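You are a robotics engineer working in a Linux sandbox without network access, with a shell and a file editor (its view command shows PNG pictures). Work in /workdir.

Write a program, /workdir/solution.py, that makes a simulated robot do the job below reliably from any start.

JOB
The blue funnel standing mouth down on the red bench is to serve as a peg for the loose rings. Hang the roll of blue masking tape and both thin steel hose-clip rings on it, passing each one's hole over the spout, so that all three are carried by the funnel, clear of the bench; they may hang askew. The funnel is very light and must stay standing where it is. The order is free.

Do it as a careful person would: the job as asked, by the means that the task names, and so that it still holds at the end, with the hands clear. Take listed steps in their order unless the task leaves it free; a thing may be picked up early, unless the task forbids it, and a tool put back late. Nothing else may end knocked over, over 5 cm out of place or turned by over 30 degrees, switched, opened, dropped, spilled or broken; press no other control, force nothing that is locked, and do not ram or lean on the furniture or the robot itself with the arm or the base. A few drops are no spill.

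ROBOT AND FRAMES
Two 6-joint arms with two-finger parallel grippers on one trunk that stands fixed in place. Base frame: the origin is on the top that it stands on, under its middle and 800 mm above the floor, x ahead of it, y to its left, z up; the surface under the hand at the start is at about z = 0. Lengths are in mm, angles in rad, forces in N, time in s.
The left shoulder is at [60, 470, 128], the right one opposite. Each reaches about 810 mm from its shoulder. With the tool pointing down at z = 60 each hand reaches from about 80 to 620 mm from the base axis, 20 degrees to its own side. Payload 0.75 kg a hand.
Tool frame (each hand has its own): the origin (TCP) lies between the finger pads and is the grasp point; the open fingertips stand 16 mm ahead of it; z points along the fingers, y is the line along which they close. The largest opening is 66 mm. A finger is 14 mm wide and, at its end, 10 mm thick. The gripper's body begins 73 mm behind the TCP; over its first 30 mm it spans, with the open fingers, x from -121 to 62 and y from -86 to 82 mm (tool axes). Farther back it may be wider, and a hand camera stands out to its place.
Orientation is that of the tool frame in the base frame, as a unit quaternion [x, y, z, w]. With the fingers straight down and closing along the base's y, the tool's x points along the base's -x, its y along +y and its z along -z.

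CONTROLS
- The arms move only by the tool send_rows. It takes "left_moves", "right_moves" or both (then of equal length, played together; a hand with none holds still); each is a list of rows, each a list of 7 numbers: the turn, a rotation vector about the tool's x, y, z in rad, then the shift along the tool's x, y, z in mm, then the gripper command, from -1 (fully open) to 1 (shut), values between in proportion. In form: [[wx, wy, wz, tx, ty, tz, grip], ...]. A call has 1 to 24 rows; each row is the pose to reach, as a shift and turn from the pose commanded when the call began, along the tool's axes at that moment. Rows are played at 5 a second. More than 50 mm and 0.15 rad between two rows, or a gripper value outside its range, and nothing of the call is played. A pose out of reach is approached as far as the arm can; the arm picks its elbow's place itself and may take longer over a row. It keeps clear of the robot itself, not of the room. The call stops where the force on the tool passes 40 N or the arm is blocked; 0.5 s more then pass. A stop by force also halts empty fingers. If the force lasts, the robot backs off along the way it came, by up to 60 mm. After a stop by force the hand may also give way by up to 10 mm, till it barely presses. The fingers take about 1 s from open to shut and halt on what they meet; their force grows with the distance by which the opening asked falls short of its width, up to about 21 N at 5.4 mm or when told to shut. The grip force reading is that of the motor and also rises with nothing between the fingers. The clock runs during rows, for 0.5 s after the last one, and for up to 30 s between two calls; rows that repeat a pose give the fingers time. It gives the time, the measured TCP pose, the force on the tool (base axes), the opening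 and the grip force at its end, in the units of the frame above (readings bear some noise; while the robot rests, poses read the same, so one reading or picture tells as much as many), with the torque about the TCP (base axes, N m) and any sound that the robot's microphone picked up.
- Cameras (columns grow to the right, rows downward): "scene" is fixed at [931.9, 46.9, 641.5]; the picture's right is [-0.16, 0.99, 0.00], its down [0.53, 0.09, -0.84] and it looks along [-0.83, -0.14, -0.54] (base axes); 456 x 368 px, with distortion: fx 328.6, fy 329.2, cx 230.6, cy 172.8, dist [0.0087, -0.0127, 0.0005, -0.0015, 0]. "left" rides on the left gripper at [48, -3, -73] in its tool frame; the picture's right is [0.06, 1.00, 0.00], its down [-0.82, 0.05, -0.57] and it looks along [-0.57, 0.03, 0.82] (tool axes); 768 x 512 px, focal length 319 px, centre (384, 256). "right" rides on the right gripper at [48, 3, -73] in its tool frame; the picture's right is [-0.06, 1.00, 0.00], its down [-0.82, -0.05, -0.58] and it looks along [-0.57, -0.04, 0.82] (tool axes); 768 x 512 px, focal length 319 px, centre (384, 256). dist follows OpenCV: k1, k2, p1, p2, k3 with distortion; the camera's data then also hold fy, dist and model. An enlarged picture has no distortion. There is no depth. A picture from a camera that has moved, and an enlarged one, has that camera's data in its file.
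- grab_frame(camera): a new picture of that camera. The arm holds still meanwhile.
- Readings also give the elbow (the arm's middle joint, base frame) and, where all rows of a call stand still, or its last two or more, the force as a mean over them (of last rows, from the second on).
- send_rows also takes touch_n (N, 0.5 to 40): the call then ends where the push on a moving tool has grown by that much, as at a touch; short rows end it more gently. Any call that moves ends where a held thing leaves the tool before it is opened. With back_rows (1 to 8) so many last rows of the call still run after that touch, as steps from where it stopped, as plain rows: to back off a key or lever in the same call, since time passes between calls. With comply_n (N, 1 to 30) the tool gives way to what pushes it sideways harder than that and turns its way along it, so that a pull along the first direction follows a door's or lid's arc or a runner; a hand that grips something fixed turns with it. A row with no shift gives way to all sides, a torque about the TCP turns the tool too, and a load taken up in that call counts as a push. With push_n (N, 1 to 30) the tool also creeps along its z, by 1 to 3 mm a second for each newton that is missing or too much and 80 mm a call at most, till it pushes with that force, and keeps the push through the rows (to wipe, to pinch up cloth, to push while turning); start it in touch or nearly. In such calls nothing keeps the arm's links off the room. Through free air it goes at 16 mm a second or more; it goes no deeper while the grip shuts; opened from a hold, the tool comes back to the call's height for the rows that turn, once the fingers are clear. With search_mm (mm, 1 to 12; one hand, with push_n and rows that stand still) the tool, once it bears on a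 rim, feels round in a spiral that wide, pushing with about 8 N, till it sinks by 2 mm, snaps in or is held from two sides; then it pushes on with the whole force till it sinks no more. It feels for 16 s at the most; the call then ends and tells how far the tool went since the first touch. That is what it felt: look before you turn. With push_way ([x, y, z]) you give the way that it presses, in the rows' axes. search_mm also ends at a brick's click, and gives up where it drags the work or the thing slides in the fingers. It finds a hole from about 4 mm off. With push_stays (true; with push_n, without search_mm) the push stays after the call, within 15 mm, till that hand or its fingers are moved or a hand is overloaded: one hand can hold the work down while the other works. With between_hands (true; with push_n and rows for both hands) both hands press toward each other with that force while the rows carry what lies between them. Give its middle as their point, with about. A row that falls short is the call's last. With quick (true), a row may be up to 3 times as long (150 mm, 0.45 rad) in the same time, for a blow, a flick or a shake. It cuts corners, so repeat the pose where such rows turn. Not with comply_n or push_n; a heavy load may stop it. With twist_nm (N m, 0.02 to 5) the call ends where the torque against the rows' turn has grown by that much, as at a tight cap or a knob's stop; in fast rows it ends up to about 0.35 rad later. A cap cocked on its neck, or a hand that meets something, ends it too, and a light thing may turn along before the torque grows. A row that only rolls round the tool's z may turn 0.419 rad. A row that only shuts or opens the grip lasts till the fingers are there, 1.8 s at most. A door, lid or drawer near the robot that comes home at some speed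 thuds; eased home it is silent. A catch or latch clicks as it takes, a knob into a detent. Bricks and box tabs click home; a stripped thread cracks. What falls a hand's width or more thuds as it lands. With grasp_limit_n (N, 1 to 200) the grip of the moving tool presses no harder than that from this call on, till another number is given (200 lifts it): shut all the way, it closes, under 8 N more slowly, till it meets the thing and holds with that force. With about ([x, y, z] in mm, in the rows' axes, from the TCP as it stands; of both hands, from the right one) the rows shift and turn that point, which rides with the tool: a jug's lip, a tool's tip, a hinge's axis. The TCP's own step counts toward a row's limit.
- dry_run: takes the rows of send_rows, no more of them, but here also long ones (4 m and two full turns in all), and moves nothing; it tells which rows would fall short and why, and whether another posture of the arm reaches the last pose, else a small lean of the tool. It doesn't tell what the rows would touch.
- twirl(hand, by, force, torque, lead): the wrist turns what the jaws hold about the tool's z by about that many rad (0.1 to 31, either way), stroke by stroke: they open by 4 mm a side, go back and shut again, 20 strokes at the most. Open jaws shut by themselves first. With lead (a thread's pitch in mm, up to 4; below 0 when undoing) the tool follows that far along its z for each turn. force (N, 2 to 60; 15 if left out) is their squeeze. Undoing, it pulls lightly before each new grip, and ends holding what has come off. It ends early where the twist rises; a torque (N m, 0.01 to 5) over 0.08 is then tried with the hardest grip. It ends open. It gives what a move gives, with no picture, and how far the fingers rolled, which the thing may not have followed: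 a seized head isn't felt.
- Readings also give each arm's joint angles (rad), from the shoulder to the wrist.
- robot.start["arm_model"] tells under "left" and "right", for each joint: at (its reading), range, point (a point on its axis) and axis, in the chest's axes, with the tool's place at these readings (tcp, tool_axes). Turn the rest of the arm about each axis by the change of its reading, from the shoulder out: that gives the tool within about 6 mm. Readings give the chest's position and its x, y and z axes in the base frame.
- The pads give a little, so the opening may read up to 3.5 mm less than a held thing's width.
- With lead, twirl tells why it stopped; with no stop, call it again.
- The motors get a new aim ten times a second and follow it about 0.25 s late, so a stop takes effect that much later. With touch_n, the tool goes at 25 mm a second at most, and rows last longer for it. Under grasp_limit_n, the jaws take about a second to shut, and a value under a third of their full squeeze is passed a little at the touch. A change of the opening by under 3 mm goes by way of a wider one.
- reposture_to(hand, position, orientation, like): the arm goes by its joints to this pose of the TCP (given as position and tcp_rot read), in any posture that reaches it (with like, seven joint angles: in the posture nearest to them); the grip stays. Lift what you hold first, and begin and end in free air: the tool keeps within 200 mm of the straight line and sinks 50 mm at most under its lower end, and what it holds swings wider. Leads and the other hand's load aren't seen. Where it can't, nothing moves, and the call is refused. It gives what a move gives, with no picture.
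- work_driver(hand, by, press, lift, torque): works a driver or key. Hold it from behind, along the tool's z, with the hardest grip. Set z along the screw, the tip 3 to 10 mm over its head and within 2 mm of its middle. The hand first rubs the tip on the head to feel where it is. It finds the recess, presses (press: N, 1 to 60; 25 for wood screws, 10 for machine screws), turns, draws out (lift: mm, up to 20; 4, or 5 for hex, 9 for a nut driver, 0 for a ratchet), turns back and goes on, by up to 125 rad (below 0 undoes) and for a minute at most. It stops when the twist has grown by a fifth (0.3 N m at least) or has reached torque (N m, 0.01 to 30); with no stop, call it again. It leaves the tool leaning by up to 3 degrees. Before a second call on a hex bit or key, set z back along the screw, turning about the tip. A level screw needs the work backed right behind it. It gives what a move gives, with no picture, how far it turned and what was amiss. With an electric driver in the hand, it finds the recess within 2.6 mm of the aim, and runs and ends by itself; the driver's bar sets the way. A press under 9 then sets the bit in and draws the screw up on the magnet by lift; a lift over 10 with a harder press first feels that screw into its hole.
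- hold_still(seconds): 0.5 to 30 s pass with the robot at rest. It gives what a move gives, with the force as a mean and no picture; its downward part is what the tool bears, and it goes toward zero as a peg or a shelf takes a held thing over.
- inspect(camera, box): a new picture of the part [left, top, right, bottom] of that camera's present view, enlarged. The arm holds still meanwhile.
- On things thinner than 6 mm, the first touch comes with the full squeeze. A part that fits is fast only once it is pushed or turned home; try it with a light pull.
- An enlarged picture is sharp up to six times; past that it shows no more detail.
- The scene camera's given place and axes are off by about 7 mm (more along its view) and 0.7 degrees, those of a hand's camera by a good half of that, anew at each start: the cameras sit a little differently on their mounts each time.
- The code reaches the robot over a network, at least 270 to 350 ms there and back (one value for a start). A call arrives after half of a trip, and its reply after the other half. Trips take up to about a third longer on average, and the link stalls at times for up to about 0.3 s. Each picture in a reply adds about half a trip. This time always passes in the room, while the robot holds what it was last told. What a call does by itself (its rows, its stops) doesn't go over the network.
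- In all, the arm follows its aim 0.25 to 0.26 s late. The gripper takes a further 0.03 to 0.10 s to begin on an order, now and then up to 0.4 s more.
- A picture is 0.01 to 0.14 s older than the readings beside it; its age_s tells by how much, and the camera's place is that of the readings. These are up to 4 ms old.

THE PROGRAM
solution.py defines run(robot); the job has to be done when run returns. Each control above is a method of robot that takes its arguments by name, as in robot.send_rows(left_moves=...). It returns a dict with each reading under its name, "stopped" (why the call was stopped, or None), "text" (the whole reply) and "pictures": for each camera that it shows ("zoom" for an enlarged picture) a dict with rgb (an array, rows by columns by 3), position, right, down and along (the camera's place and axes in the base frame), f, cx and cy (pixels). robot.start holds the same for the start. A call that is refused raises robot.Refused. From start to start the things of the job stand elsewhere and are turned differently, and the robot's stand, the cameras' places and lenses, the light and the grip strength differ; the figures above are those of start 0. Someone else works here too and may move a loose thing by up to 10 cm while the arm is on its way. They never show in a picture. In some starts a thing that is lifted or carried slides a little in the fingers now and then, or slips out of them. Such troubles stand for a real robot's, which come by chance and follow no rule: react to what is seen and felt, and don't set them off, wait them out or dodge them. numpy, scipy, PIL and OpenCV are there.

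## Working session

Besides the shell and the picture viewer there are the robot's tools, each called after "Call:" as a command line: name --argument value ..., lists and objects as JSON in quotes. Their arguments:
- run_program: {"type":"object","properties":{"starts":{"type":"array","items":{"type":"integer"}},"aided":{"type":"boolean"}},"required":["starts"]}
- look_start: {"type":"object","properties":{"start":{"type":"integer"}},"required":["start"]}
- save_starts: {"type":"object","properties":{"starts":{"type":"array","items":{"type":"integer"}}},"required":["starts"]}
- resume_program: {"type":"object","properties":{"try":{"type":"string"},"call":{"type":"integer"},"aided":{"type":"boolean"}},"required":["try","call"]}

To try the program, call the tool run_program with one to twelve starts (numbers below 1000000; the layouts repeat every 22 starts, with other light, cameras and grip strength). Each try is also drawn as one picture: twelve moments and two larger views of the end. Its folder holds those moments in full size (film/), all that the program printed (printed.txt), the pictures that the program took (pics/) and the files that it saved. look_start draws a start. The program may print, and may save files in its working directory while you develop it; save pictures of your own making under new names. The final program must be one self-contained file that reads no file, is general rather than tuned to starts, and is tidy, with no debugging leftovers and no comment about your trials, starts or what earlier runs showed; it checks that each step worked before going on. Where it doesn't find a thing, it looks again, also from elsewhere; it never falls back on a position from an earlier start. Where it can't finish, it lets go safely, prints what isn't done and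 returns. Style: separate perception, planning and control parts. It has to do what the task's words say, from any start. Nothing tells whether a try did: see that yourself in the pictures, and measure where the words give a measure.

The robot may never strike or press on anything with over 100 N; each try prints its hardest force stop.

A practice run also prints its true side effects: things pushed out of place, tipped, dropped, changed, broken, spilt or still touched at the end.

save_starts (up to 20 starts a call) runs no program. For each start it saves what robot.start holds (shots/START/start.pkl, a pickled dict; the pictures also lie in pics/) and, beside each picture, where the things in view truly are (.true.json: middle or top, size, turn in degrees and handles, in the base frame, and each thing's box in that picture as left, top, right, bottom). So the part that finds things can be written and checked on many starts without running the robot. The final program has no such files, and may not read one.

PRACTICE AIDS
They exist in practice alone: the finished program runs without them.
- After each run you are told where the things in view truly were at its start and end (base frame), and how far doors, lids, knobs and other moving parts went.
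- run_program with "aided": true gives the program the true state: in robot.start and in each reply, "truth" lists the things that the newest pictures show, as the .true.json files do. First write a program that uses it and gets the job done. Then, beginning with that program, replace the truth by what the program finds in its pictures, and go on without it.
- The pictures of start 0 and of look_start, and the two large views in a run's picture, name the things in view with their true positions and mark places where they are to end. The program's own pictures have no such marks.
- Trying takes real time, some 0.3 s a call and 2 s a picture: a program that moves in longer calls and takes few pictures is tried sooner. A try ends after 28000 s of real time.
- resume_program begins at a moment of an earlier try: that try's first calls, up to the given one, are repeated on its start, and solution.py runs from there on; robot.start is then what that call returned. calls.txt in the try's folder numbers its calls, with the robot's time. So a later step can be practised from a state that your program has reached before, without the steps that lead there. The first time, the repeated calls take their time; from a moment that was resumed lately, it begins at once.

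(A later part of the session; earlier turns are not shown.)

```bash
cd /workdir/dev; cat parts/30_planning.py
```

```text
# =============================================================================
# Planning
# =============================================================================

# ---- the arm ----------------------------------------------------------------

UPPER_ARM, FOREARM, WRIST_TO_TCP = 305.9, 300.0, 200.0
TOOL_ON_WRIST = Pose(np.array([WRIST_TO_TCP, 0.0, 0.0]), turn([0.0, np.pi / 2, 0.0]))
TRAVEL_HEIGHT = 200.0                # of the TCP: a held ring then clears the spout
KEEP_OUT = 132.0                     # the robot keeps the knuckles' command this far from the waist's axis
ARM_LAG = 9.0                        # by which the tool stays short of its command there


def wrist_of(tool):
    return tool.to_base([0.0, 0.0, -WRIST_TO_TCP])


def spare_reach(shoulder, wrists):
    """How much farther the arm could stretch than to these places of its wrist."""
    return UPPER_ARM + FOREARM - np.linalg.norm(wrists - shoulder, axis=-1)


def joints_of(shoulder, tool):
    """Waist, shoulder, elbow, forearm roll, wrist bend and wrist roll, with the elbow up."""
    reach = wrist_of(tool) - shoulder
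    span = np.linalg.norm(reach)
    lift, fold = np.arccos(np.clip([(span ** 2 + UPPER_ARM ** 2 - FOREARM ** 2) / (2 * span * UPPER_ARM),
                                    (span ** 2 - UPPER_ARM ** 2 - FOREARM ** 2) / (2 * UPPER_ARM * FOREARM)], -1, 1))
    lift += np.arcsin(reach[2] / span)
    forearm = turn([0, 0, bearing(reach)]) @ turn([0, fold - lift, 0])
    wrist = Rotation.from_matrix(forearm.T @ tool.axes @ TOOL_ON_WRIST.axes.T).as_euler("XYX")
    return np.r_[bearing(reach), -lift, fold, wrist]


def frames_of(shoulder, joints):
    """The frames at the elbow, the wrist and the tool."""
    upper_arm = Pose(shoulder, turn([0, 0, joints[0]]) @ turn([0, joints[1], 0]))
    elbow = upper_arm @ Pose(np.array([UPPER_ARM, 0.0, 0.0]), turn([0, joints[2], 0]))
    wrist = elbow @ Pose(np.array([FOREARM, 0.0, 0.0]), Rotation.from_euler("XYX", joints[3:]).as_matrix())
    return elbow, wrist, wrist @ TOOL_ON_WRIST


def backed_off(tool, distance):
    return tool.shifted(-distance * tool.axes[:, 2])


def toward(shoulder, tool, distance):
    return tool.shifted(distance * unit((shoulder - tool.place) * FLAT))


def leaned(tool, angle):
    """The tool with its fingers swung about their tips by this much more pitch."""
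    axes = tool.axes @ turn([0.0, -angle, 0.0])
    return Pose(tool.place + FINGERTIP * (tool.axes - axes)[:, 2], axes)


def raised(tool, height=TRAVEL_HEIGHT):
    return tool.shifted(max(height - tool.place[2], 0.0) * UP)


# ---- paths ------------------------------------------------------------------

def separation(a, b):
    """The distance and the angle between two poses."""
    return np.array([np.linalg.norm(b.place - a.place), np.linalg.norm(rotvec_of(a.axes.T @ b.axes))])


def blend(a, b, share):
    return Pose(a.place + share * (b.place - a.place), a.axes @ turn(share * rotvec_of(a.axes.T @ b.axes)))


def eased(extent, step):
    """Shares of a move of this distance and angle at which to set rows: it starts and ends slowly."""
    count = int(np.ceil(1.5 * max(extent[0] / step, extent[1] / 0.12, 1e-3)))
    shares = np.linspace(0, 1, count + 1)[1:]
    return shares ** 2 * (3 - 2 * shares)


def straight(start, goal, step):
    return [blend(start, goal, share) for share in eased(separation(start, goal), step)]


def route(shoulder, start, goal, step):
    """Up to the travel height, over by the joints, and down."""
    first, last = joints_of(shoulder, raised(start)), joints_of(shoulder, raised(goal))

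    def on_the_way(share):
        return raised(frames_of(shoulder, first + share * (last - first))[2])

    probes = [on_the_way(share) for share in np.linspace(0, 1, 7)]
    extent = sum(separation(a, b) for a, b in zip(probes, probes[1:]))
    return (straight(start, raised(start), step) + [on_the_way(share) for share in eased(extent, step)]
            + straight(raised(goal), goal, step))


# Where a hand looks from: (radius, azimuth toward the other arm, height, yaw from that azimuth, pitch).
LOOKOUTS = ((220, 0.25, 240, 0.0, -0.5), (220, 0.9, 230, 0.0, -0.5), (220, 1.45, 230, 0.0, -0.5),
            (300, 1.35, 270, 0.0, -0.1), (370, 1.15, 270, -0.85, -0.1), (490, 1.25, 230, 0.0, 0.25))
MORE_LOOKOUTS = ((430, 0.85, 300, 0.0, 0.1), (380, 0.35, 310, 0.0, 0.0), (300, -0.3, 310, 0.0, -0.2),
                 (240, 0.55, 280, 0.5, -0.4), (240, 1.2, 260, -0.5, -0.4), (330, 1.7, 280, -0.5, -0.1))
PARKING = (280, 0.3, 300, 0.0, 0.0)


def station(shoulder, radius, azimuth, height, yaw, pitch):
    inward = -np.sign(shoulder[1])
    place = shoulder * FLAT + radius * heading(inward * azimuth) + height * UP
    return Pose(place, tool_axes(inward * (azimuth + yaw), pitch))


# ---- what is in the way -----------------------------------------------------

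ARM_BASE = ((72.0, 0.0), (72.0, 78.0), (50.0, 82.0), (50.0, 160.0))
ARM_PLATE = ((106.0, 0.0), (106.0, 11.0))
MAST = ((50.0, 0.0), (50.0, 45.0), (40.0, 50.0), (40.0, 85.0), (22.0, 90.0), (22.0, 450.0))
FUNNEL_TAB = ((78.0, 0.0), (78.0, 6.0))      # wherever round the foot it may point
FIRM = 20.0                                  # the weight of a solid that must not be touched


def gripper_points(opening):
    """Points on the surface of the fingers, the rail and the cameras, in the tool frame."""
    points = []
    for z, back, front, thickness in ((16, -3, 9, 3), (0, -8, 12, 10), (-20, -15, 14, 18),
                                      (-40, -24, 22, 26), (-60, -28, 29, 29)):
        points += product((back, front), np.outer((-1, 1), (opening / 2, opening / 2 + thickness)).flat, [z])
    points += product(np.linspace(-38, 30, 5), np.linspace(-84, 84, 12), [-74])
    points += product(np.linspace(-122, -52, 6), np.linspace(-24, 24, 4), [-95])
    points += product([-122], np.linspace(-24, 24, 4), (-110, -125, -140))
    points += product((45, 62), (-10, 10), [-79])
    return np.array(points, float)


def gap_to(points, foot, profile):
    """The least distance from the points to an upright round solid; zero inside it, 50 at most."""
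    radii, heights = np.transpose(profile)
    levels = np.linspace(heights[0], heights[-1], int(np.ptp(heights) / 4) + 2)
    distances = np.hypot(*(points - foot)[:, :2].T)
    near = distances < radii.max() + 50
    outside = np.maximum(distances[near, None] - np.interp(levels, heights, radii), 0)
    return np.hypot(outside, points[near, 2:] - levels).min(initial=50.0)


def crowding(gap, wanted):
    """A cost that grows from 0, at the gap wanted, to 1 at none."""
    return np.maximum(1 - gap / wanted, 0.0) ** 2


def base_room(shoulder, tool, opening):
    """About how much nearer to the arm's own base the robot would let the tool come."""
    knuckles = [[0.0, side * np.interp(opening, (0, MAX_OPENING), (15, 40)), -46.0] for side in (-1, 1)]
    return min(level_distance(knuckle, shoulder) for knuckle in tool.to_base(knuckles)) - KEEP_OUT


def posture_cost(shoulder, tool, opening=MAX_OPENING):
    """How awkward this pose of the tool is for the arm; infinite if out of its reach."""
    slack = spare_reach(shoulder, wrist_of(tool))
    joints, room = joints_of(shoulder, tool), base_room(shoulder, tool, opening)
    if slack < 10 or abs(joints[3]) > 1.2 or not 0.25 < joints[4] < 2.1 or abs(joints[5]) > 2.5:
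        return np.inf
    elbow, wrist, _ = frames_of(shoulder, joints)
    if room < -12 or level_distance(wrist.place, shoulder) < 110:
        return np.inf
    mast_gap = gap_to(np.linspace(elbow.place, wrist.place, 12), np.zeros(3), np.add(MAST, (35.0, 0.0)))
    return crowding(slack, 70) + 5 * crowding(room, 18) + FIRM * crowding(mast_gap, 40) + 0.08 * joints[5] ** 2


def fixtures(shoulders):
    """The robot's own fixed parts, as solids."""
    return [(np.zeros(3), MAST, FIRM)] + [(shoulder * FLAT, profile, weight) for shoulder in shoulders
                                          for profile, weight in ((ARM_BASE, FIRM), (ARM_PLATE, 1.0))]


class Obstacles:
    """What a hand has to keep clear of round a place: solids, as (foot, profile, weight), and clutter."""

    def __init__(self, solids, clutter, place, radius):
        self.solids = [solid for solid in solids if level_distance(solid[0], place) < 400]
        self.clutter_gaps = clutter.gaps(place, radius)

    def cost(self, points):
        """The clutter's height is not known: the higher a point is, the less likely it is met."""
        heights = points[:, 2]
        risk = (crowding(self.clutter_gaps(points), np.interp(heights, (10, 25), (15, 35)))
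                * np.interp(heights, (10, 25, 70, 95, 200, 240), (0.4, 1, 1, 0.06, 0.04, 0)))
        gaps = [(gap_to(points, foot, profile), weight) for foot, profile, weight in self.solids]
        if any(gap < 4 and weight == FIRM for gap, weight in gaps):
            return np.inf
        return 6 * risk.max() + 50 * risk.mean() + sum(weight * crowding(gap, 25) for gap, weight in gaps)


# ---- holding the rings ------------------------------------------------------

PAD = np.array([2.5, 0.0, 11.0])     # the part of the pads that takes a ring, in the tool frame
HOVER = 110.0                        # how far back along the fingers an approach begins
YAWS = np.linspace(-2.1, 2.1, 29)    # of the tool, from the way the arm points
PLUMB_PITCH = -0.37                  # at which the camera is straight above what it overlooks
PITCHES = (0.0, -0.15, 0.18, -0.3, 0.3, -0.42, 0.42, -0.55, 0.55, -0.68)


@dataclass(frozen=True)
class RingKind:
    """What is known of a kind of ring, and how it is held and hung."""
    name: str
    wanted: int
    find: Callable
    hung_outlines: Callable
    circles: tuple
    outer: float
    hole: float
    height: float
    pinch_offset: float              # from its middle to between the pads
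    pinch_height: float              # from its foot to the middle of the pads
    leeway: float                    # how far to the front or back of the pads it may lie as they close
    widths: tuple                    # the least and the greatest opening that holding it gives
    opening: float                   # with which the fingers come down round it
    letting_go: float                # the opening with which they leave it on the funnel
    lean: float                      # how far it leans when hung, for a finger to clear the spout
    nesting: float                   # how far off the funnel's axis it sits, for each rad that it leans
    drop: float                      # how far over its seat it is let go
    hung_shape: tuple                # the room that it may take up round the funnel's axis

    def middle(self, ring):
        return ring.to_base(self.height / 2 * UP)

    def find_hung(self, view, funnel, most):
        heights = seat_height(self.hole) + self.height * np.arange(self.wanted)
        return find_hung(view, self.hung_outlines, funnel, self.hole, heights, most)


TAPE = RingKind("roll of tape", 1, find_tapes, tape_outlines, TAPE_CIRCLES, TAPE_OUTER, TAPE_INNER, TAPE_HEIGHT,
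                pinch_offset=47.0, pinch_height=15.0, leeway=12.0, widths=(13.0, 26.0), opening=46.0, letting_go=26.0,
                lean=0.14, nesting=41.0, drop=11.0, hung_shape=((63.0, 26.0), (63.0, 64.0)))
CLIP = RingKind("hose clip", 2, find_clips, hung_clip_outlines, CLIP_CIRCLES, 30.0, 20.0, CLIP_HEIGHT,
                pinch_offset=0.0, pinch_height=7.0, leeway=7.0, widths=(34.0, 56.0), opening=MAX_OPENING,
                letting_go=MAX_OPENING, lean=0.0, nesting=0.0, drop=20.0, hung_shape=((38.0, 55.0), (38.0, 88.0)))
HOOKED_CLIP = replace(CLIP, opening=0.0, pinch_height=8.0)   # with the shut fingers in its hole


def trued(tool, ring, point):
    """Where a point seen from the tool lies without the hand's lean, which a level ring shows."""
    return tool.place + turn_between(ring.axis, UP) @ (point - tool.place)


def levelled(tool, ring):
    return replace(ring, pose=upright(trued(tool, ring, ring.place)))


@dataclass(frozen=True)
class Grasp:
    """A way to take a ring: the tool's yaw and pitch, and how far along its y the middle lies."""
    kind: RingKind
    yaw: float
    pitch: float
    offset: float
    room: float = np.inf             # how much nearer to the arm's base the tool could be commanded

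    def pose(self, foot):
        axes = tool_axes(self.yaw, self.pitch)
        height = self.kind.pinch_height + 3 * abs(np.sin(self.pitch))
        pads = foot + height * UP - self.offset * axes[:, 1]
        return Pose(pads - axes @ PAD, axes)

    def aim(self, tool, ring):
        """The pose to be read at the grasp, for a ring as seen from the tool."""
        goal = self.pose(trued(tool, ring, ring.place))
        return Pose(goal.place, turn_between(UP, ring.axis) @ goal.axes)

    def stage(self, shoulder, goal, back):
        """The pose this far before the goal; by the arm's own base it keeps farther out."""
        return toward(shoulder, backed_off(goal, back), min(self.room - ARM_LAG - min(back / 4, 6), 0))

    def is_reached(self, tool, ring):
        """Whether the fingers are placed well enough at the ring, with the tool where it is."""
        off = self.aim(tool, ring).place - tool.place
        return (abs(off @ heading(self.yaw)) < self.kind.leeway and abs(off @ tool.axes[:, 1]) < 9
                and max(-off[2], off @ tool.axes[:, 2]) < 2.5 + self.kind.height / 4)


@dataclass(frozen=True)
class Hook(Grasp):
    """A way to draw a ring along the bench, with the shut fingers in its hole."""
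    entry: np.ndarray = None         # from its middle to where they go in
    pull: np.ndarray = None          # their move from there

    def pose(self, foot):
        return super().pose(foot + self.entry)


def approach_cost(shoulder, tool, points, obstacles, opening=MAX_OPENING):
    """The cost of bringing the tool, with these points on it, down to this pose along its fingers."""
    cost = max(posture_cost(shoulder, pose, opening) for pose in (tool, raised(backed_off(tool, HOVER))))
    if np.isfinite(cost):
        cost += obstacles.cost(np.vstack([backed_off(tool, back).to_base(points) for back in (0, 25, 50, 80, HOVER)]))
    return cost


def rank_grasps(shoulder, kind, ring, obstacles):
    """The ways to take this ring off the bench, as (cost, grasp)."""
    foot, ranked = ring.place * FLAT, []
    points = gripper_points(kind.opening)
    sides = (-1.0, 1.0) if kind.pinch_offset else (0.0,)
    for yaw, pitch, side in product(bearing(foot - shoulder) + YAWS, PITCHES, sides):
        across = 0.0 if ring.housing is None else ring.housing @ heading(yaw + np.pi / 2)
        bulge = np.clip((abs(across) - 0.5) / 0.3, 0, 1) * np.sign(across) * HOUSING_BULGE
        grasp = Grasp(kind, yaw, pitch, side * kind.pinch_offset - bulge / 2)
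        cost = 2.5 * pitch ** 2 + min(abs(across) / 0.7, 1.0) ** 4
        ranked.append((cost + approach_cost(shoulder, grasp.pose(foot), points, obstacles), grasp))
    return ranked


def rank_hooks(shoulder, kind, ring, obstacles):
    """The ways to draw this ring to a place where it is easier to take, as (cost, hook)."""
    foot, points, ranked = ring.place * FLAT, gripper_points(kind.opening), []
    nearest = min(obstacles.solids, key=lambda solid: gap_to(foot[None], *solid[:2]))[0]
    entry, rim = 11 * unit(foot - nearest), circle(kind.outer, kind.height, full_turn(12))[0]
    for pull in 60 * heading(full_turn(10)):
        end = foot + entry + 0.8 * pull
        there = obstacles.cost(np.vstack([rim + end, rim + end - pull / 4]))
        if np.isfinite(there):
            there += min(cost for cost, _ in rank_grasps(shoulder, CLIP, Sighting(upright(end), 1.0), obstacles))
        for yaw, pitch in product(bearing(foot - shoulder) + YAWS, PITCHES if np.isfinite(there) else ()):
            hook = Hook(kind, yaw, pitch, 0.0, entry=entry, pull=pull)
            cost = sum(weight * approach_cost(shoulder, hook.pose(place), points, obstacles, kind.opening)
                       for weight, place in ((1.0, foot), (0.5, foot + pull)))
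            ranked.append((cost + 0.5 * there + 2.5 * pitch ** 2, hook))
    return ranked


def rank_strokes(shoulder, clip, obstacles):
    """Strokes of the shut fingers that tip over a clip standing on its edge, as (cost, (from, to))."""
    crown, points, ranked = clip.place * FLAT + 24 * UP, gripper_points(0.0), []
    for way, yaw, pitch in product((-1, 1), bearing(crown - shoulder) + YAWS[::2], PITCHES):
        axes = tool_axes(yaw, pitch)
        stroke = [Pose(crown + way * shift * clip.axis * FLAT - FINGERTIP * axes[:, 2], axes) for shift in (-36, 24)]
        cost = 2.5 * pitch ** 2 + sum(approach_cost(shoulder, tool, points, obstacles) for tool in stroke)
        ranked.append((cost, stroke))
    return ranked


@dataclass(frozen=True)
class Hold:
    """A ring in the fingers; its pose is in the tool frame."""
    kind: RingKind
    ring: Pose

    @property
    def middle(self):
        return self.kind.middle(self.ring)

    @property
    def bite(self):
        """How far the fingertips reach past the ring's top."""
        return FINGERTIP - self.ring.to_base(self.kind.height * UP)[2]

    @property
    def pinch(self):
        """The frame, z up the fingers, where the line between the pads meets the ring's axis."""
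        return Pose(PAD + [0.0, np.sign(self.ring.place[1]) * self.kind.pinch_offset, 0.0], TOOL_DOWN)

    def askew(self, axes):
        return angle_between(axes @ self.ring.axes[:, 2], UP)

    def tool_for(self, axes, point):
        """The pose of the tool that puts the ring round this point of the funnel's axis."""
        nested = point + self.kind.nesting * (axes @ self.ring.axes[:, 2]) * FLAT
        return Pose(nested - axes @ self.middle, axes)


def rank_carries(shoulder, hold, tip, depth, obstacles):
    """The tool's axes for lowering a held ring to this depth under the spout's tip, as (cost, axes)."""
    points, ranked = gripper_points(hold.kind.letting_go), []
    roll = hold.kind.lean * np.sign(hold.ring.place[1])
    for yaw, pitch in product(bearing(tip - shoulder) + YAWS, np.linspace(-0.7, 0.5, 13)):
        axes, askew = tool_axes(yaw, pitch, roll), hold.askew(tool_axes(yaw, pitch))
        low, high = hold.tool_for(axes, tip - depth * UP), raised(hold.tool_for(axes, tip + 60 * UP))
        cost = max(posture_cost(shoulder, pose) for pose in (low, high)) if askew < 0.7 else np.inf
        if np.isfinite(cost):
            cost += 10 * askew ** 2 + 3 * max(pitch, 0) ** 2 + 0.5 * pitch ** 2
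            ranked.append((cost + obstacles.cost(low.to_base(points)), axes))
    return ranked


def sight_margins(lens, hold, opening, points):
    """How far each of these points (tool frame) is from being hidden by the fingers or the held ring."""
    kind, pixels = hold.kind, np.clip(lens.project(points), 0, lens.size - 1).astype(int)
    shapes = [*ring_facets(lens, hold.ring, (kind.hole, kind.circles[0][0] + 1), kind.height),
              *lens.finger_wedges(upright(np.zeros(3)), opening)]
    margins = np.c_[distance_from(lens, shapes)[pixels[:, 1], pixels[:, 0]], pixels, lens.size - 1 - pixels]
    return margins.min(1) / [lens.scale_at(point) for point in points]


def vantages(shoulder, lens, hold, opening, axes, tip, height, margin):
    """Poses with a held ring this high over the spout's tip that leave the tip in view with
    about this margin; the best comes first, and no two are alike."""
    tool, shifts = hold.tool_for(axes, tip + height * UP), plane_grid(np.zeros(2), 60, 4.0).reshape(-1, 3)
    slants = np.arccos(unit(tool.to_base(lens.camera.place) + shifts - tip)[:, 2])
    margins = sight_margins(lens, hold, opening, tool.to_local(tip - shifts))
    slack = spare_reach(shoulder, wrist_of(raised(tool)) + shifts)
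    costs = slants + 0.008 * np.linalg.norm(shifts, axis=1) + 3 * crowding(margins, margin) + 6 * crowding(slack, 40)
    return [tool.shifted(shift) for shift in peaks(-costs, shifts, -np.inf, 14, 5)]


def overlooks(shoulder, point):
    """Poses in different yaws from which a hand has this point in view, the steepest view first."""
    sight, ranked = np.array([-15.0, 0.0, 90.0]), []
    for yaw in bearing(point - shoulder) + np.array([0.0, -1.4, 1.4]):
        poses = [raised(Pose(point - axes @ sight, axes)) for axes in (tool_axes(yaw, pitch) for pitch in PITCHES)]
        costs = [posture_cost(shoulder, pose) + 2 * (pitch - PLUMB_PITCH) ** 2 for pitch, pose in zip(PITCHES, poses)]
        ranked.append((min(costs), poses[np.argmin(costs)]))
    return cheapest(ranked)


def clear_spots(shoulder, kind, near, obstacles):
    """Places on the bench, the nearer the better, from which a ring would be easy to take again."""
    spots = plane_grid(near, 264, 12.0).reshape(-1, 3)

    def distances(point):
        return np.linalg.norm((spots - point) * FLAT, axis=1)

    gaps = [distances(foot) - profile[0][0] - kind.outer for foot, profile, _ in obstacles.solids]
    costs = (0.002 * distances(near) + crowding(520 - distances(shoulder), 150) + 2 * crowding(np.min(gaps, 0), 90)
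             + 6 * crowding(obstacles.clutter_gaps(spots) - kind.outer, 40))
    return peaks(-costs, spots, -np.inf, 40, 5)


def rank_rests(shoulder, hold, near, obstacles):
    """Poses for laying a held ring on a clear spot, as (cost, pose)."""
    rim = hold.ring.to_base(circle(hold.kind.outer, 0.0, full_turn(24))[0])
    points, ranked = np.vstack([gripper_points(hold.kind.opening), rim]), []
    for rank, spot in enumerate(clear_spots(shoulder, hold.kind, near, obstacles)):
        for yaw, pitch in product(bearing(spot - shoulder) + YAWS[::2], PITCHES):
            axes = tool_axes(yaw, pitch)
            tool = Pose(spot - axes @ hold.middle * FLAT + (8 - min(points @ axes[2])) * UP, axes)
            cost = 0.3 * rank + 8 * hold.askew(axes) ** 2
            ranked.append((cost + approach_cost(shoulder, tool, points, obstacles), tool))
    return ranked


def cheapest(ranked):
    """The feasible choices among (cost, choice), cheapest first."""
    return [choice for cost, choice in sorted(ranked, key=itemgetter(0)) if np.isfinite(cost)]
```

```bash
cd /workdir/dev; cat parts/10_basics.py parts/40_control.py; cat x_hook.py; cat hook.py; cat build.sh
```

```text
"""Hangs a roll of tape and two hose clips on the spout of an upturned funnel.

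The file has five parts: geometry, perception, planning, control and the job.
Lengths are in mm and angles in rad, in the base frame unless said otherwise.
"""
import re
from copy import copy
from dataclasses import dataclass, replace
from functools import partial
from itertools import product
from operator import attrgetter, itemgetter
from typing import Callable

import cv2
import numpy as np
from scipy.optimize import least_squares
from scipy.spatial.transform import Rotation

# =============================================================================
# Geometry
# =============================================================================

UP = np.array([0.0, 0.0, 1.0])
FLAT = np.array([1.0, 1.0, 0.0])
TOOL_DOWN = np.diag([-1.0, 1.0, -1.0])
MAX_OPENING = 66.0
FINGERTIP = 16.0                     # how far the fingertips stand ahead of the TCP

# Round things are given as (radius, height) profiles, from the foot up.
FUNNEL = ((57.5, 0.0), (57.5, 6.0), (8.3, 71.5), (6.0, 125.0))
SPOUT_TOP = 125.0
SPOUT_BORE = 4.4
TAPE_OUTER, TAPE_CORE, TAPE_INNER, TAPE_HEIGHT = 56.0, 40.8, 38.0, 25.0
CLIP_RADIUS, CLIP_HEIGHT = 20.4, 9.0     # of the band; the radius is that of its top edge's middle
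HOUSING_RADIUS, HOUSING_BULGE = 25.0, 10.0   # of the screw housing's middle; how far it stands out


def unit(vector):
    return vector / np.linalg.norm(vector, axis=-1, keepdims=True)


def turn(rotvec):
    return Rotation.from_rotvec(rotvec).as_matrix()


def rotvec_of(matrix):
    return Rotation.from_matrix(matrix).as_rotvec()


def wrap(angle):
    return (angle + np.pi) % (2 * np.pi) - np.pi


def heading(angle):
    """Level unit vector(s) at this angle from the base's x."""
    return np.stack([np.cos(angle), np.sin(angle), np.zeros_like(angle)], -1)


def bearing(vector):
    return float(np.arctan2(vector[1], vector[0]))


def level_distance(a, b):
    return float(np.hypot(a[0] - b[0], a[1] - b[1]))


def angle_between(a, b):
    return float(np.arccos(np.clip(unit(a) @ unit(b), -1.0, 1.0)))


def turn_between(a, b):
    """The smallest rotation that takes direction a to direction b."""
    normal = np.cross(a, b)
    size = np.linalg.norm(normal)
    return turn(normal / size * np.arctan2(size, a @ b)) if size > 1e-9 else np.eye(3)


def seat_height(radius):
    """The height at which a level ring with a hole of this radius rests on the funnel."""
    return float(np.interp(radius, [FUNNEL[2][0], FUNNEL[1][0]], [FUNNEL[2][1], FUNNEL[1][1]]))


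@dataclass(frozen=True)
class Pose:
    """A place and an orientation; the columns of axes are the frame's x, y and z."""
    place: np.ndarray
    axes: np.ndarray

    def to_base(self, points):
        return self.place + np.asarray(points) @ self.axes.T

    def to_local(self, points):
        return (np.asarray(points) - self.place) @ self.axes

    def shifted(self, shift):
        return Pose(self.place + shift, self.axes)

    def __matmul__(self, other):
        return Pose(self.to_base(other.place), self.axes @ other.axes)

    def inverse(self):
        return Pose(-self.place @ self.axes, self.axes.T)


def upright(place):
    return Pose(np.asarray(place, float), np.eye(3))


def tool_axes(yaw, pitch=0.0, roll=0.0):
    """Fingers down with the camera facing along yaw; a positive pitch swings them that way."""
    return turn([0, 0, yaw]) @ turn([0, -pitch, 0]) @ turn([roll, 0, 0]) @ TOOL_DOWN


# =============================================================================
# Control
# =============================================================================

MAX_ROWS, MAX_CALL_TURN = 24, 2.0
MAX_ROW = np.array([45.0, 0.135])                         # distance and angle between two rows
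MAX_LEAD = np.array([0.025, 0.08, 0.04, 0.03, 0.03, 0.03])   # of each joint's command over its reading
MAX_PUSH = 13.0                                           # upward force that friction can account for
MAX_SAG = 0.036                                           # of the whole arm, that friction can account for


class Setback(Exception):
    """A step did not work; the message says how."""


def friction_leads(shoulder, tool):
    """How far each joint's command must at least lead it, turning forward and turning back."""
    load = level_distance(tool.place, shoulder) / 500
    return (np.array([0.0, 0.0, 0.008, 0.0, 0.002, 0.0]),
            np.array([0.0, -0.030 * load, -0.008, 0.0, -0.005, 0.0]))


class Hand:
    """One arm with its gripper and its camera."""

    def __init__(self, robot, side):
        self.robot, self.side = robot, side
        start = robot.start
        shoulder_on_chest = np.asarray(start["arm_model"][side]["point"][1])
        self.shoulder = start["chest position"] + shoulder_on_chest @ np.asarray(start["chest axes"])
        self.read(start)
        self.command, self.grip = self.pose, -1.0
        self.command_known = True    # no longer once the robot has changed it
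        self.lens = View(start["pictures"][side])
        self.lens.camera = self.pose.inverse() @ self.lens.camera
        self.mount_error = None

    def read(self, reply):
        self.pose = Pose(np.asarray(reply[f"{self.side}_position"], float),
                         Rotation.from_quat(reply[f"{self.side}_tcp_rot"]).as_matrix())
        self.opening = float(reply[f"{self.side}_gripper_width"])
        self.pressing = reply[f"{self.side}_force"][2] > MAX_PUSH
        self.joint_readings = [float(angle) for angle in reply[f"{self.side}_joint angles"]]

    def rows(self, commands):
        steps = [self.command.inverse() @ command for command in commands]
        return {f"{self.side}_moves": [[*map(float, rotvec_of(step.axes)), *map(float, step.place), self.grip]
                                       for step in steps]}

    def call(self, control, **arguments):
        try:
            return getattr(self.robot, control)(**arguments)
        except self.robot.Refused as refusal:
            raise Setback(f"{control} was refused: {refusal}") from refusal

    def send(self, commands):
        """Plays the commanded poses, in as many calls as it takes; tells whether all were in reach."""
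        while commands:
            turned = [separation(self.command, command)[1] > MAX_CALL_TURN for command in commands[:MAX_ROWS]]
            count = (turned + [True]).index(True)
            reply = self.call("send_rows", **self.rows(commands[:count]))
            self.read(reply)
            self.command, commands = commands[count - 1], commands[count:]
            if reply["stopped"] or "out of reach" in reply["text"]:
                self.command, self.command_known = self.pose, False
                if reply["stopped"]:
                    raise Setback(reply["stopped"].split(";")[0])
                return False
        return True

    def restate_command(self):
        """Commands the present pose outright, so that the command is known again. In free air only."""
        self.command_known, pose = True, self.pose
        try:
            self.read(self.robot.reposture_to(hand=self.side, position=pose.place.tolist(), like=self.joint_readings,
                                              orientation=Rotation.from_matrix(pose.axes).as_quat().tolist()))
            self.command = pose
        except self.robot.Refused:
            self.command_known = False

    def follow(self, path):
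        """Takes the tool along the path; each joint's command leads by what its friction holds back."""
        joints = joints_of(self.shoulder, self.pose)
        lead = np.clip(wrap(joints_of(self.shoulder, self.command) - joints), -MAX_LEAD, MAX_LEAD)
        commands = [self.command]
        for pose in path + path[-1:]:
            goal = joints_of(self.shoulder, pose)
            way = np.where(np.abs(goal - joints) > 0.002, np.sign(goal - joints), 0)
            forward, back = friction_leads(self.shoulder, pose)
            lead = np.select([way > 0, way < 0], [np.maximum(lead, forward), np.minimum(lead, back)], lead)
            joints = np.where(way != 0, goal, joints)
            last, command = commands[-1], frames_of(self.shoulder, goal + lead)[2]
            count = int(max(separation(last, command) / MAX_ROW)) + 1
            commands += [blend(last, command, row / count) for row in range(1, count + 1)]
        return self.send(commands[1:])

    def play(self):
        """How far from its goal friction alone may leave the tool."""
        return MAX_SAG * max(level_distance(self.pose.place, self.shoulder), 400.0)

    def move(self, goal, step=20.0, tolerance=np.inf):
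        """Goes straight there, as far as it can, and nudges the tool on while it rests farther
        off than tolerance and presses on nothing."""
        for _ in range(3):
            in_reach = self.follow(straight(self.pose, goal, step))
            shortfall = separation(self.pose, goal)[0]
            if shortfall > max(tolerance, self.play()) and in_reach:
                raise Setback(f"something is in the {self.side} hand's way")
            if shortfall <= tolerance or self.pressing or not in_reach:
                break

    def travel(self, goal, step=40.0):
        """Goes there, over whatever stands on the bench."""
        if not self.command_known:
            self.move(raised(self.pose), step=step)
            self.restate_command()
        in_reach = self.follow(route(self.shoulder, self.pose, goal, step))
        if not in_reach and separation(self.pose, goal)[0] > 2 * self.play():
            raise Setback(f"the {self.side} hand cannot get where it should")

    def come_down(self, goal, step, tolerance):
        """Reaches the goal from straight above, since the tool may sag on a way sideways."""
        self.travel(raised(goal, goal.place[2] + 25), step=20)
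        self.move(goal, step, tolerance)

    def ease_off(self):
        """Takes the pressure off a tool that bears on something; friction keeps it where it is."""
        for _ in range(5):
            if self.pressing:
                self.send([self.command.shifted(2 * UP)] * 2)

    def rise(self):
        """Draws the fingers back along their own length, then lifts them to the travel height."""
        self.move(backed_off(self.pose, float(np.clip(170 - self.pose.place[2], 0, 90))), step=12)
        self.move(raised(self.pose))

    def reachable(self, way, ends):
        """For each of the end poses, whether the arm would get there after the poses of the way."""
        short = re.search(r"fall short: rows? ([\d, ]+)", self.call("dry_run", **self.rows(way + ends))["text"])
        rows = [int(row) for row in re.findall(r"\d+", short[1])] if short else []
        return [row not in rows and min(rows, default=np.inf) > len(way) for row in len(way) + 1 + np.arange(len(ends))]

    def way_to(self, goal):
        """A few poses along the route there."""
        path = route(self.shoulder, self.pose, goal, 400.0)
        return [path[index] for index in np.linspace(0, len(path) - 1, 7).astype(int)[1:]]

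    def room_at(self, goal, way, shifts):
        """The greatest of these shifts toward its own base with which the arm would reach the goal."""
        poses = [toward(self.shoulder, goal, shift) for shift in shifts]
        return max(shifts[self.reachable(way, poses)], default=-np.inf)

    def edge_in(self, goal):
        """Goes as near to a pose by the arm's own base as the robot allows. The elbow opens in the
        last stretch, so that its friction does not leave the tool short of the command."""
        for pose in (leaned(goal, 0.1).shifted(4 * UP), goal.shifted(UP)):
            shift = self.room_at(pose, [], np.arange(-22.0, 1.0))
            if np.isfinite(shift):
                command = toward(self.shoulder, pose, shift - 0.5)
                self.send(straight(self.command, command, 10) + [command])

    def set_opening(self, opening):
        grip = float(np.clip(1 - 2 * opening / MAX_OPENING, -1, 1))
        if grip != self.grip:
            self.grip = grip
            self.send([self.command] * 3)

    def look(self, point=None, half_width=None):
        """A new picture: the whole view, or enlarged to hold half_width round a point."""
        if point is None:
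            view = View(self.call("grab_frame", camera=self.side)["pictures"][self.side])
        else:
            box = self.lens.box_around(self.pose.to_local(point), half_width)
            view = View(self.call("inspect", camera=self.side, box=box)["pictures"]["zoom"])
        self.pose = view.camera @ self.lens.camera.inverse()
        if self.mount_error is not None:
            view.camera = view.camera.shifted(self.pose.axes @ self.mount_error)
        view.mask_fingers(self.pose, self.opening)
        return view

def _exp(robot):
    job = Job(robot); bench = job.bench
    job.use(job.hand)
    job.search(lambda: len(bench.loose[CLIP]) >= 2 and bench.funnel is not None)
    fixed = [np.zeros(3), job.hands[0].shoulder]
    ring = min(bench.loose[CLIP], key=lambda r: min(level_distance(r.place, fixed[0]) + 30, level_distance(r.place, fixed[1])))
    try:
        ring = job.draw_out(ring)
        print('drawn to', ring.place)
    except Setback as e:
        print('setback', e); job.recover()
    job.park()
_run = _exp


# ---------------- development hook (not part of the final program) ----------------
import pickle as _pickle, builtins as _b, traceback as _tb, time as _time
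np.set_printoptions(precision=1, suppress=True, linewidth=220)
_LOG = open('log.txt', 'a')
_S = dict(n=0, t=0.0, truth={}, data=[], hand=None)
def log(*a): _b.print(*a, file=_LOG, flush=True)
def print(*a):
    log('PRINT', *a); _b.print(*a)
def _truth(r):
    for n in ('funnel', 'masking tape', 'hose clip'):
        ts = [t for t in (r.get('truth') or []) if t['name'] == n]
        if ts:
            s = ' '.join('%s t%.0f' % (np.array(t['centre'], float), t.get('tilt', 0)) for t in ts)
            v = np.array([[*t['centre'], t.get('tilt', 0)] for t in ts], float); o = _S['truth'].get(n)
            if o is None or o.shape != v.shape or np.abs(o - v).max() > 1.5: log('      truth', n, s); _S['truth'][n] = v
class _Robot:
    def __init__(s, robot): s._r = robot; s.start = robot.start; s.Refused = robot.Refused; s.n = 0; _truth(robot.start)
    def __getattr__(s, name):
        f = getattr(s._r, name)
        def call(**kw):
            s.n += 1
            r = f(**kw)
            if name == 'send_rows':
                side = 'left' if 'left_moves' in kw else 'right'
                rows = kw[side + '_moves']
                log('  #%d rows %s n=%d d=%s t=%.1f p=%s w=%.1f F=%s %s' % (s.n, side[0], len(rows), np.array(rows[-1][3:6]), r['time'], np.array(r[side + '_position']), r[side + '_gripper_width'], np.array(r[side + '_force']).round(), r['stopped'] or ''))
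                if r['stopped'] or 'sound' in r['text'].lower() or 'short' in r['text']: log('    TEXT', [l[:260] for l in r['text'].split('\n') if not l.startswith(('left_', 'right_', 'chest', 'time', 'left joints', 'right joints', 'stops so', 'stopped'))])
            elif name == 'reposture_to': log('  #%d reposture' % s.n, np.array(kw['position']), np.array(r[kw['hand'] + '_position']), r['stopped'])
            elif name == 'dry_run':
                if 'fall short' in r['text']: log('  #%d dry' % s.n, r['text'][:130].replace('\n', ' '))
            _truth(r); _S['time'] = r.get('time', _S.get('time'))
            for k, c in (r.get('pictures') or {}).items(): _S['last'] = c
            return r
        return call
_look = Hand.look
def _look2(self, *a, **k):
    v = _look(self, *a, **k)
    v.index = len(_S['data']); _S['hand'] = self
    _S['data'].append(dict(cam=_S['last'], p=self.pose.place, R=self.pose.axes, w=self.opening, mount=self.mount_error, fits=[], call=self.robot.n))
    log('  #%d look %d %s' % (self.robot.n, v.index, 'zoom' if a else ''))
    return v
Hand.look = _look2
def _rel(p):
    return _S['hand'].pose.to_local(p) if _S['hand'] else p
_fit = fit_outlines
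def fit_outlines(view, fn, *a, **k):
    s = _fit(view, fn, *a, **k)
    if hasattr(view, 'index'): _S['data'][view.index]['fits'].append((fn.__name__, s.pose.place, s.pose.axes, s.support))
    return s
_fc = fit_circles
def fit_circles(view, circles, *a, **k):
    s = _fc(view, circles, *a, **k)
    if hasattr(view, 'index'): _S['data'][view.index]['fits'].append(('tape_circ' if circles[0][0] > 40 else 'clip_circ', s.pose.place, s.pose.axes, s.support))
    return s
def _say(tag, s):
    log('     fit %s s=%.2f at %s tilt %s | in tool %s %s' % (tag, s.support, s.place, np.degrees(s.axis[:2]), _rel(s.place), np.degrees((s.axis @ _S['hand'].pose.axes)[:2])))
def _finder(tag, f):
    def g(*a, **k):
        r = f(*a, **k)
        if isinstance(r, np.ndarray): log('     fit spout at', r, '| in tool', _rel(r))
        else:
            for s in (r if isinstance(r, list) else [r] if r else []): _say(tag, s)
        return r
    return g
for _k in (TAPE, CLIP, HOOKED_CLIP): object.__setattr__(_k, 'find', _finder(_k.name[-4:], _k.find))
find_funnel, find_held, find_spout = _finder('funnel', find_funnel), _finder('held', find_held), _finder('spout', find_spout)
find_standing_clips = _finder("tilted", find_standing_clips)
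def _wrap(name):
    f = getattr(Job, name)
    def g(self, *a, **k):
        t = _time.process_time()
        log('>', name, *[getattr(x, 'name', None) or getattr(x, 'side', '') for x in a])
        r = f(self, *a, **k)
        log('<', name, ('yaw %.2f pitch %.2f off %d room %.0f %s' % (r.yaw, r.pitch, r.offset, r.room, getattr(r, 'pull', ''))) if isinstance(r, Grasp) else r if isinstance(r, int) else '', 'cpu %.1f' % (_time.process_time() - t))
        return r
    setattr(Job, name, g)
for _n in ('survey', 'choose_grasp', 'pick', 'carry_to_spout', 'close_in', 'let_go', 'put_down', 'inspect_funnel', 'hemmed_in', 'look_with_funnel', 'tip_over', 'draw_out'):
    if hasattr(Job, _n): _wrap(_n)
_follow = Hand.follow
def _follow2(self, path):
    r = _follow(self, path)
    log('     err', self.pose.place - path[-1].place, np.degrees(rotvec_of(self.pose.axes @ path[-1].axes.T)))
    return r
Hand.follow = _follow2
_cc = Grasp.is_reached
def _cc2(self, tool, ring):
    off = self.aim(tool, ring).place - tool.place
    log('     is_reached off %.1f %.1f %.1f' % (off @ heading(self.yaw), off @ tool.axes[:, 1], off[2]))
    return _cc(self, tool, ring)
Grasp.is_reached = _cc2
_run = run
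def run(robot):
    try: _run(_Robot(robot))
    except BaseException:
        log(_tb.format_exc()); raise
    finally:
        for d in _S['data']:
            d['cam'] = dict(d['cam']); d['cam']['rgb'] = cv2.imencode('.png', d['cam']['rgb'])[1]
        log('END t', _S.get('time'), 'mount', _S['hand'] and _S['hand'].mount_error)
        _pickle.dump(_S['data'], open('data.pkl', 'wb'))
#!/bin/sh
cd /workdir/dev
if [ "$1" = final ]; then cat parts/*.py > ../solution.py; else cat parts/*.py hook.py $1 > ../solution.py; fi
python3 -m py_compile ../solution.py
```

```bash
cd /workdir/dev; cat parts/25_finding.py; cat t48.py
```

```text
# ---- the things themselves --------------------------------------------------

def best_of(sightings, least=0.0):
    sightings = [sighting for sighting in sightings if sighting.support >= least]
    return max(sightings, key=attrgetter("support"), default=None)


def lies_on_bench(sighting):
    return abs(sighting.place[2]) < 30 and not sighting.tilted


def find_blue(view, pattern, outlines_from, middle, half_width):
    fits = [fit_outlines(view, outlines_from, upright(place), (12, 6, 3, 1.5, 1), (30, 30, 10), 0.06)
            for place in blue_candidates(view, pattern, middle, half_width)]
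    return [fit for fit in fits if lies_on_bench(fit)]


def find_funnel(view, middle, half_width):
    return best_of(find_blue(view, FUNNEL_PATTERN, funnel_outlines, middle, half_width), 0.55)


def find_tapes(view, middle, half_width):
    return [tape for tape in find_blue(view, TAPE_PATTERN, tape_outlines, middle, half_width) if tape.support > 0.3]


def find_clips(view, middle, half_width):
    clips = []
    for place in clip_candidates(view, middle, half_width):
        top = place + CLIP_HEIGHT * UP
        guesses = (upright(place + depth * unit(top - view.camera.place)) for depth in (0, -12, 12))
        fits = [fit_outlines(view, clip_outlines, guess, (3, 2, 1, 1), (30, 30, 12), 0.06) for guess in guesses]
        clip = best_of(filter(lies_on_bench, fits), 0.3)
        if clip:
            clip.housing = find_housing(view, clip.pose)
            clips.append(clip)
    return clips


def find_housing(view, clip):
    """The way from a clip's middle to its screw housing: the pale lump outside the band."""
    ways = heading(full_turn(72))
    points = (HOUSING_RADIUS + np.arange(-2, 3))[:, None, None] * ways + CLIP_HEIGHT * UP
    red = view.sample("red", view.project(clip.to_base(points)))
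    pale = np.nan_to_num(np.clip(1 - red / max(np.median(np.nan_to_num(red)), 0.1), 0, 1)).mean(0)
    pale = sum(np.roll(pale, shift) for shift in range(-5, 6)) / 11
    return clip.axes @ ways[pale.argmax()] if pale.max() > 0.25 else None


def small_lumps(view, middle, half_width, step=1.5):
    """Places at the height of middle where something about as long as a clip has bare bench all round."""
    grid = plane_grid(middle, half_width + 45, step) + middle[2] * UP
    covered = (np.nan_to_num(view.sample("bare", view.project(grid))) < 0.5).astype(np.uint8)
    covered = cv2.morphologyEx(covered, cv2.MORPH_OPEN, np.ones((2, 2)))
    covered = cv2.morphologyEx(covered, cv2.MORPH_CLOSE, np.ones((5, 5)))
    circles = map(cv2.minEnclosingCircle, cv2.findContours(covered, cv2.RETR_LIST, cv2.CHAIN_APPROX_NONE)[0])
    return [grid[int(row), int(column)] for (column, row), radius in circles if 16 < radius * step < 38]


def fit_standing_clip(view, place):
    """The clip on its edge that fits best with its middle near this place. Its support
    is how much more of the bench is hidden where its band should be than round about."""
    frame, band = Pose(place, turn([np.pi / 2, 0, 0])), circle(CLIP_RADIUS, CLIP_HEIGHT / 2, full_turn(36))[0]
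    turns = np.array(list(product(np.linspace(-0.1, np.pi + 0.1, 22), (-0.1, 0.1))))
    shifts = plane_grid(np.zeros(2), 12, 3.0).reshape(-1, 3) @ frame.axes @ Rotation.from_euler("YX", turns).as_matrix()
    states = np.hstack([np.vstack(shifts) - CLIP_HEIGHT / 2 * UP, np.repeat(turns, shifts.shape[1], 0)])

    def penalty(others):
        places, axes = posed_rings(frame, others)
        bare = view.sample("bare", view.project(places[:, None] + band @ axes.swapaxes(1, 2)))
        return 0.3 * np.nan_to_num(bare, nan=0.5).mean(1)

    clip = fit_circles(view, CLIP_CIRCLES, frame, states, penalty, coarse=True).pose
    away = distance_from(view, ring_facets(view, clip, [CLIP_RADIUS], CLIP_HEIGHT)) / view.scale_at(place)
    around, within = ((view.channels["bare"] * zone).sum() / max((view.channels["free"] * zone).sum(), 1)
                      for zone in ((away > 2.5) & (away < 14), away == 0))
    return Sighting(clip, around - within)


def find_standing_clips(view, middle, half_width):
    mark_bare(view)
    middle = middle * FLAT + np.clip(middle[2], 15, 35) * UP
    clips = (fit_standing_clip(view, place) for place in [middle, *small_lumps(view, middle, half_width)])
    return [clip for clip in clips if clip.support > 0.55]


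def bore_likeness(view, funnel):
    """From 0 to 1: how clearly the spout's bore is blue, and darker than its rim all round."""
    rings = [circle(share * SPOUT_BORE, SPOUT_TOP, full_turn(24))[0] for share in (0.3, 0.6, 1.18)]
    light, blue = (np.nan_to_num(view.sample(name, view.project(funnel.to_base(rings)))) for name in ("light", "blue"))
    contrast = np.percentile(light[2], 20) - np.percentile(light[:2], 40)
    return float(np.clip(contrast / 0.9, 0, 1) * (np.median(blue[:2]) > 0.15))


def find_spout(view, expected, half_width):
    """The middle of the spout's tip: a dark blue disc in a lighter rim."""
    step = 0.4
    grid = plane_grid(expected, half_width + 8, step) + expected[2] * UP
    light, blue = (view.sample(name, view.project(grid)) for name in ("light", "blue"))
    bore, known = annulus_mean(light, 0, 0.7 * SPOUT_BORE / step)
    rim = annulus_mean(light, 1.05 * SPOUT_BORE / step, 1.3 * SPOUT_BORE / step)[0]
    blueness = np.clip(annulus_mean(blue, 0, 1.3 * SPOUT_BORE / step)[0] / 0.3, 0, 1)
    score = np.where(known > 0.6, (rim - bore) * blueness, 0.0)
    fits = [fit_outlines(view, spout_outlines, upright(place - SPOUT_TOP * UP), reaches, (20, 20, 10), 0.004, 0.2)
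            for place, reaches in product(peaks(score, grid, 0.2, 6, 4), ((1.5, 0.8, 0.4), (0.5, 0.3)))]
    spout = best_of((Sighting(fit.pose, fit.support * bore_likeness(view, fit.pose)) for fit in fits), 0.4)
    return spout.pose.to_base(SPOUT_TOP * UP) if spout else None


def find_held(view, circles, pinch, last):
    """A ring in the fingers, which may have slid or swung since its last pose. The frame pinch lies
    on the ring's axis, level with the pads; the fingers close along its y and point down its z.
    Round things below it can look alike, so a pose far from the last must fit clearly better."""
    height, before = circles[0][1], state_of(pinch, last)
    anywhere = np.array(list(product(np.linspace(-11, 11, 15), np.linspace(-6, 6, 5),
                                     np.linspace(-height - 6, 2 - height / 2, 5), np.linspace(-1.2, 1.2, 25), [0.0])))
    nearby = before + np.array(list(product(*(np.linspace(-1, 1, n) for n in (5, 3, 5, 3, 3))))) * [6, 3, 6, 0.2, 0.06]

    def penalty(states):
        return 0.03 * np.minimum(np.linalg.norm((states - before) / [5, 5, 5, 0.4, 0.2], axis=1), 2)

    return best_of((fit_circles(view, circles, pinch, states, penalty) for states in (nearby, anywhere)), 0.09)


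def find_hung(view, outlines_from, foot, hole, heights, most):
    """The rings that hang round the funnel, with their feet at about these heights. Each ring's
    outline is hidden before the next is looked for."""
    leans, rings = [*(0.2 * heading(full_turn(5))), *(0.55 * heading(full_turn(8)))], []
    guesses = [Pose(foot + height * UP + 0.7 * hole * lean, turn_between(UP, unit(UP + lean)))
               for height, lean in product(heights, leans)]
    reaches = np.array([0.2, 0.1, 0.05, 0.04]) * hole
    while len(rings) < most:
        fits = (fit_outlines(view, outlines_from, guess, reaches, 8, 0.2) for guess in guesses)
        ring = best_of((fit for fit in fits if level_distance(fit.place, foot) < 0.8 * hole
                        and abs(fit.place[2] - np.mean(heights)) < 22), 0.3 if rings else 0.36)
        if ring is None:
            break
        rings.append(ring)
        view.hide_line(ring.pose.to_base(outlines_from(ring.pose.to_local(view.camera.place))[-1].points), 0.6)
    return rings


def mark_bare(view):
    """Adds a channel for what shows the red bench, the worn patches that fade out of it, or a blue thing."""
    colours = cv2.GaussianBlur(view.colours, (0, 0), 1.5)
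    red, green, blue = cv2.split(colours)
    painted = (red - green) / (red + green + 20) > 0.19
    slope = np.hypot(*(cv2.Sobel(np.log(colours + 15), -1, *order) for order in ((1, 0), (0, 1)))).max(2) / 8
    faded = (slope < 0.035) & ((red - blue) / (red + blue + 30) > 0.04)
    smooth = cv2.morphologyEx((painted | faded).astype(np.uint8), cv2.MORPH_OPEN, np.ones((5, 5), np.uint8))
    regions = cv2.connectedComponents(smooth, connectivity=4)[1]
    share = np.bincount(regions.ravel(), painted.ravel()) / np.maximum(np.bincount(regions.ravel()), 1)
    bare = painted | (smooth > 0) & (share[regions] > 0.3) | (view.channels["blue"] > 0.3)
    view.channels["bare"] = bare.astype(np.float32)


class ClutterMap:
    """Where, at a few heights, something other than the job's things may stand on the bench."""
    STEP, HALF_WIDTH, MIDDLE = 4.0, 720.0, np.array([200.0, 0.0, 0.0])
    LEVELS = np.array([0.0, 25.0, 50.0])

    def __init__(self):
        self.grid = plane_grid(self.MIDDLE, self.HALF_WIDTH, self.STEP)
        self.weight = np.full((len(self.LEVELS), *self.grid.shape[:2]), 1e-3)
        self.covered = 0.7 * self.weight

    def add(self, view):
        """Near and steep views count the most."""
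        mark_bare(view)
        bare = np.array([view.sample("bare", view.project(self.grid + level * UP)) for level in self.LEVELS])
        rays = view.camera.place - self.grid
        weight = np.where(np.isfinite(bare), (300 * rays[..., 2] / (rays ** 2).sum(-1)) ** 4, 0.0)
        self.covered += weight * np.nan_to_num(1 - bare)
        self.weight += weight

    def gaps(self, own_place, own_radius):
        """A function that gives the level distance of points from the clutter. What lies within
        own_radius of own_place is left out, and thin things count only on the bench itself."""
        covered = (self.covered > 0.55 * self.weight) & (
            np.linalg.norm((self.grid - own_place) * FLAT, axis=-1) > own_radius)
        masks = [cv2.morphologyEx(mask.astype(np.uint8), cv2.MORPH_OPEN, np.ones((5, 5) if level else (2, 2), np.uint8))
                 for mask, level in zip(covered, self.LEVELS)]
        maps = np.array([cv2.distanceTransform(1 - mask, cv2.DIST_L2, 5) for mask in masks]) * self.STEP

        def look_up(points):
            cells = np.round((points - self.grid[0, 0])[:, :2] / self.STEP).astype(int)
            columns, rows = np.clip(cells, 0, len(self.grid) - 1).T
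            return maps[np.abs(points[:, 2:] - self.LEVELS).argmin(1), rows, columns]

        return look_up
from common import *
SH=np.array([60,470,128.])
class NoClutter:
    def gaps(s,p,r): return lambda pts: np.full(len(pts),100.)
for fun,p in (([146,241],[92,373]),([146,241],[81,361]),([168,317],[115,390]),([220,51],[45,55]),([220,51],[60,10])):
    f=np.r_[fun,0.]; ring=Sighting(upright(np.r_[p,0.]),1.0)
    ob=Obstacles(fixtures([SH,SH*[1,-1,1]])+[(f,FUNNEL,FIRM),(f,FUNNEL_TAB,1.0)],NoClutter(),ring.place,30)
    t=time.process_time()
    print(fun,p)
    for c,g in sorted(rank_grasps(SH,CLIP,ring,ob),key=lambda x:x[0])[:2]: print('   grasp %.1f yaw %.2f pitch %.2f room %.0f'%(c,g.yaw,g.pitch,base_room(SH,g.pose(ring.place),66)))
    for c,g in sorted(rank_hooks(SH,HOOKED_CLIP,ring,ob),key=lambda x:x[0])[:3]: print('   hook %.1f yaw %.2f pitch %.2f room %.0f'%(c,g.yaw,g.pitch,base_room(SH,g.pose(ring.place),0)),g.pull)
    print('   cpu %.1f'%(time.process_time()-t))
```

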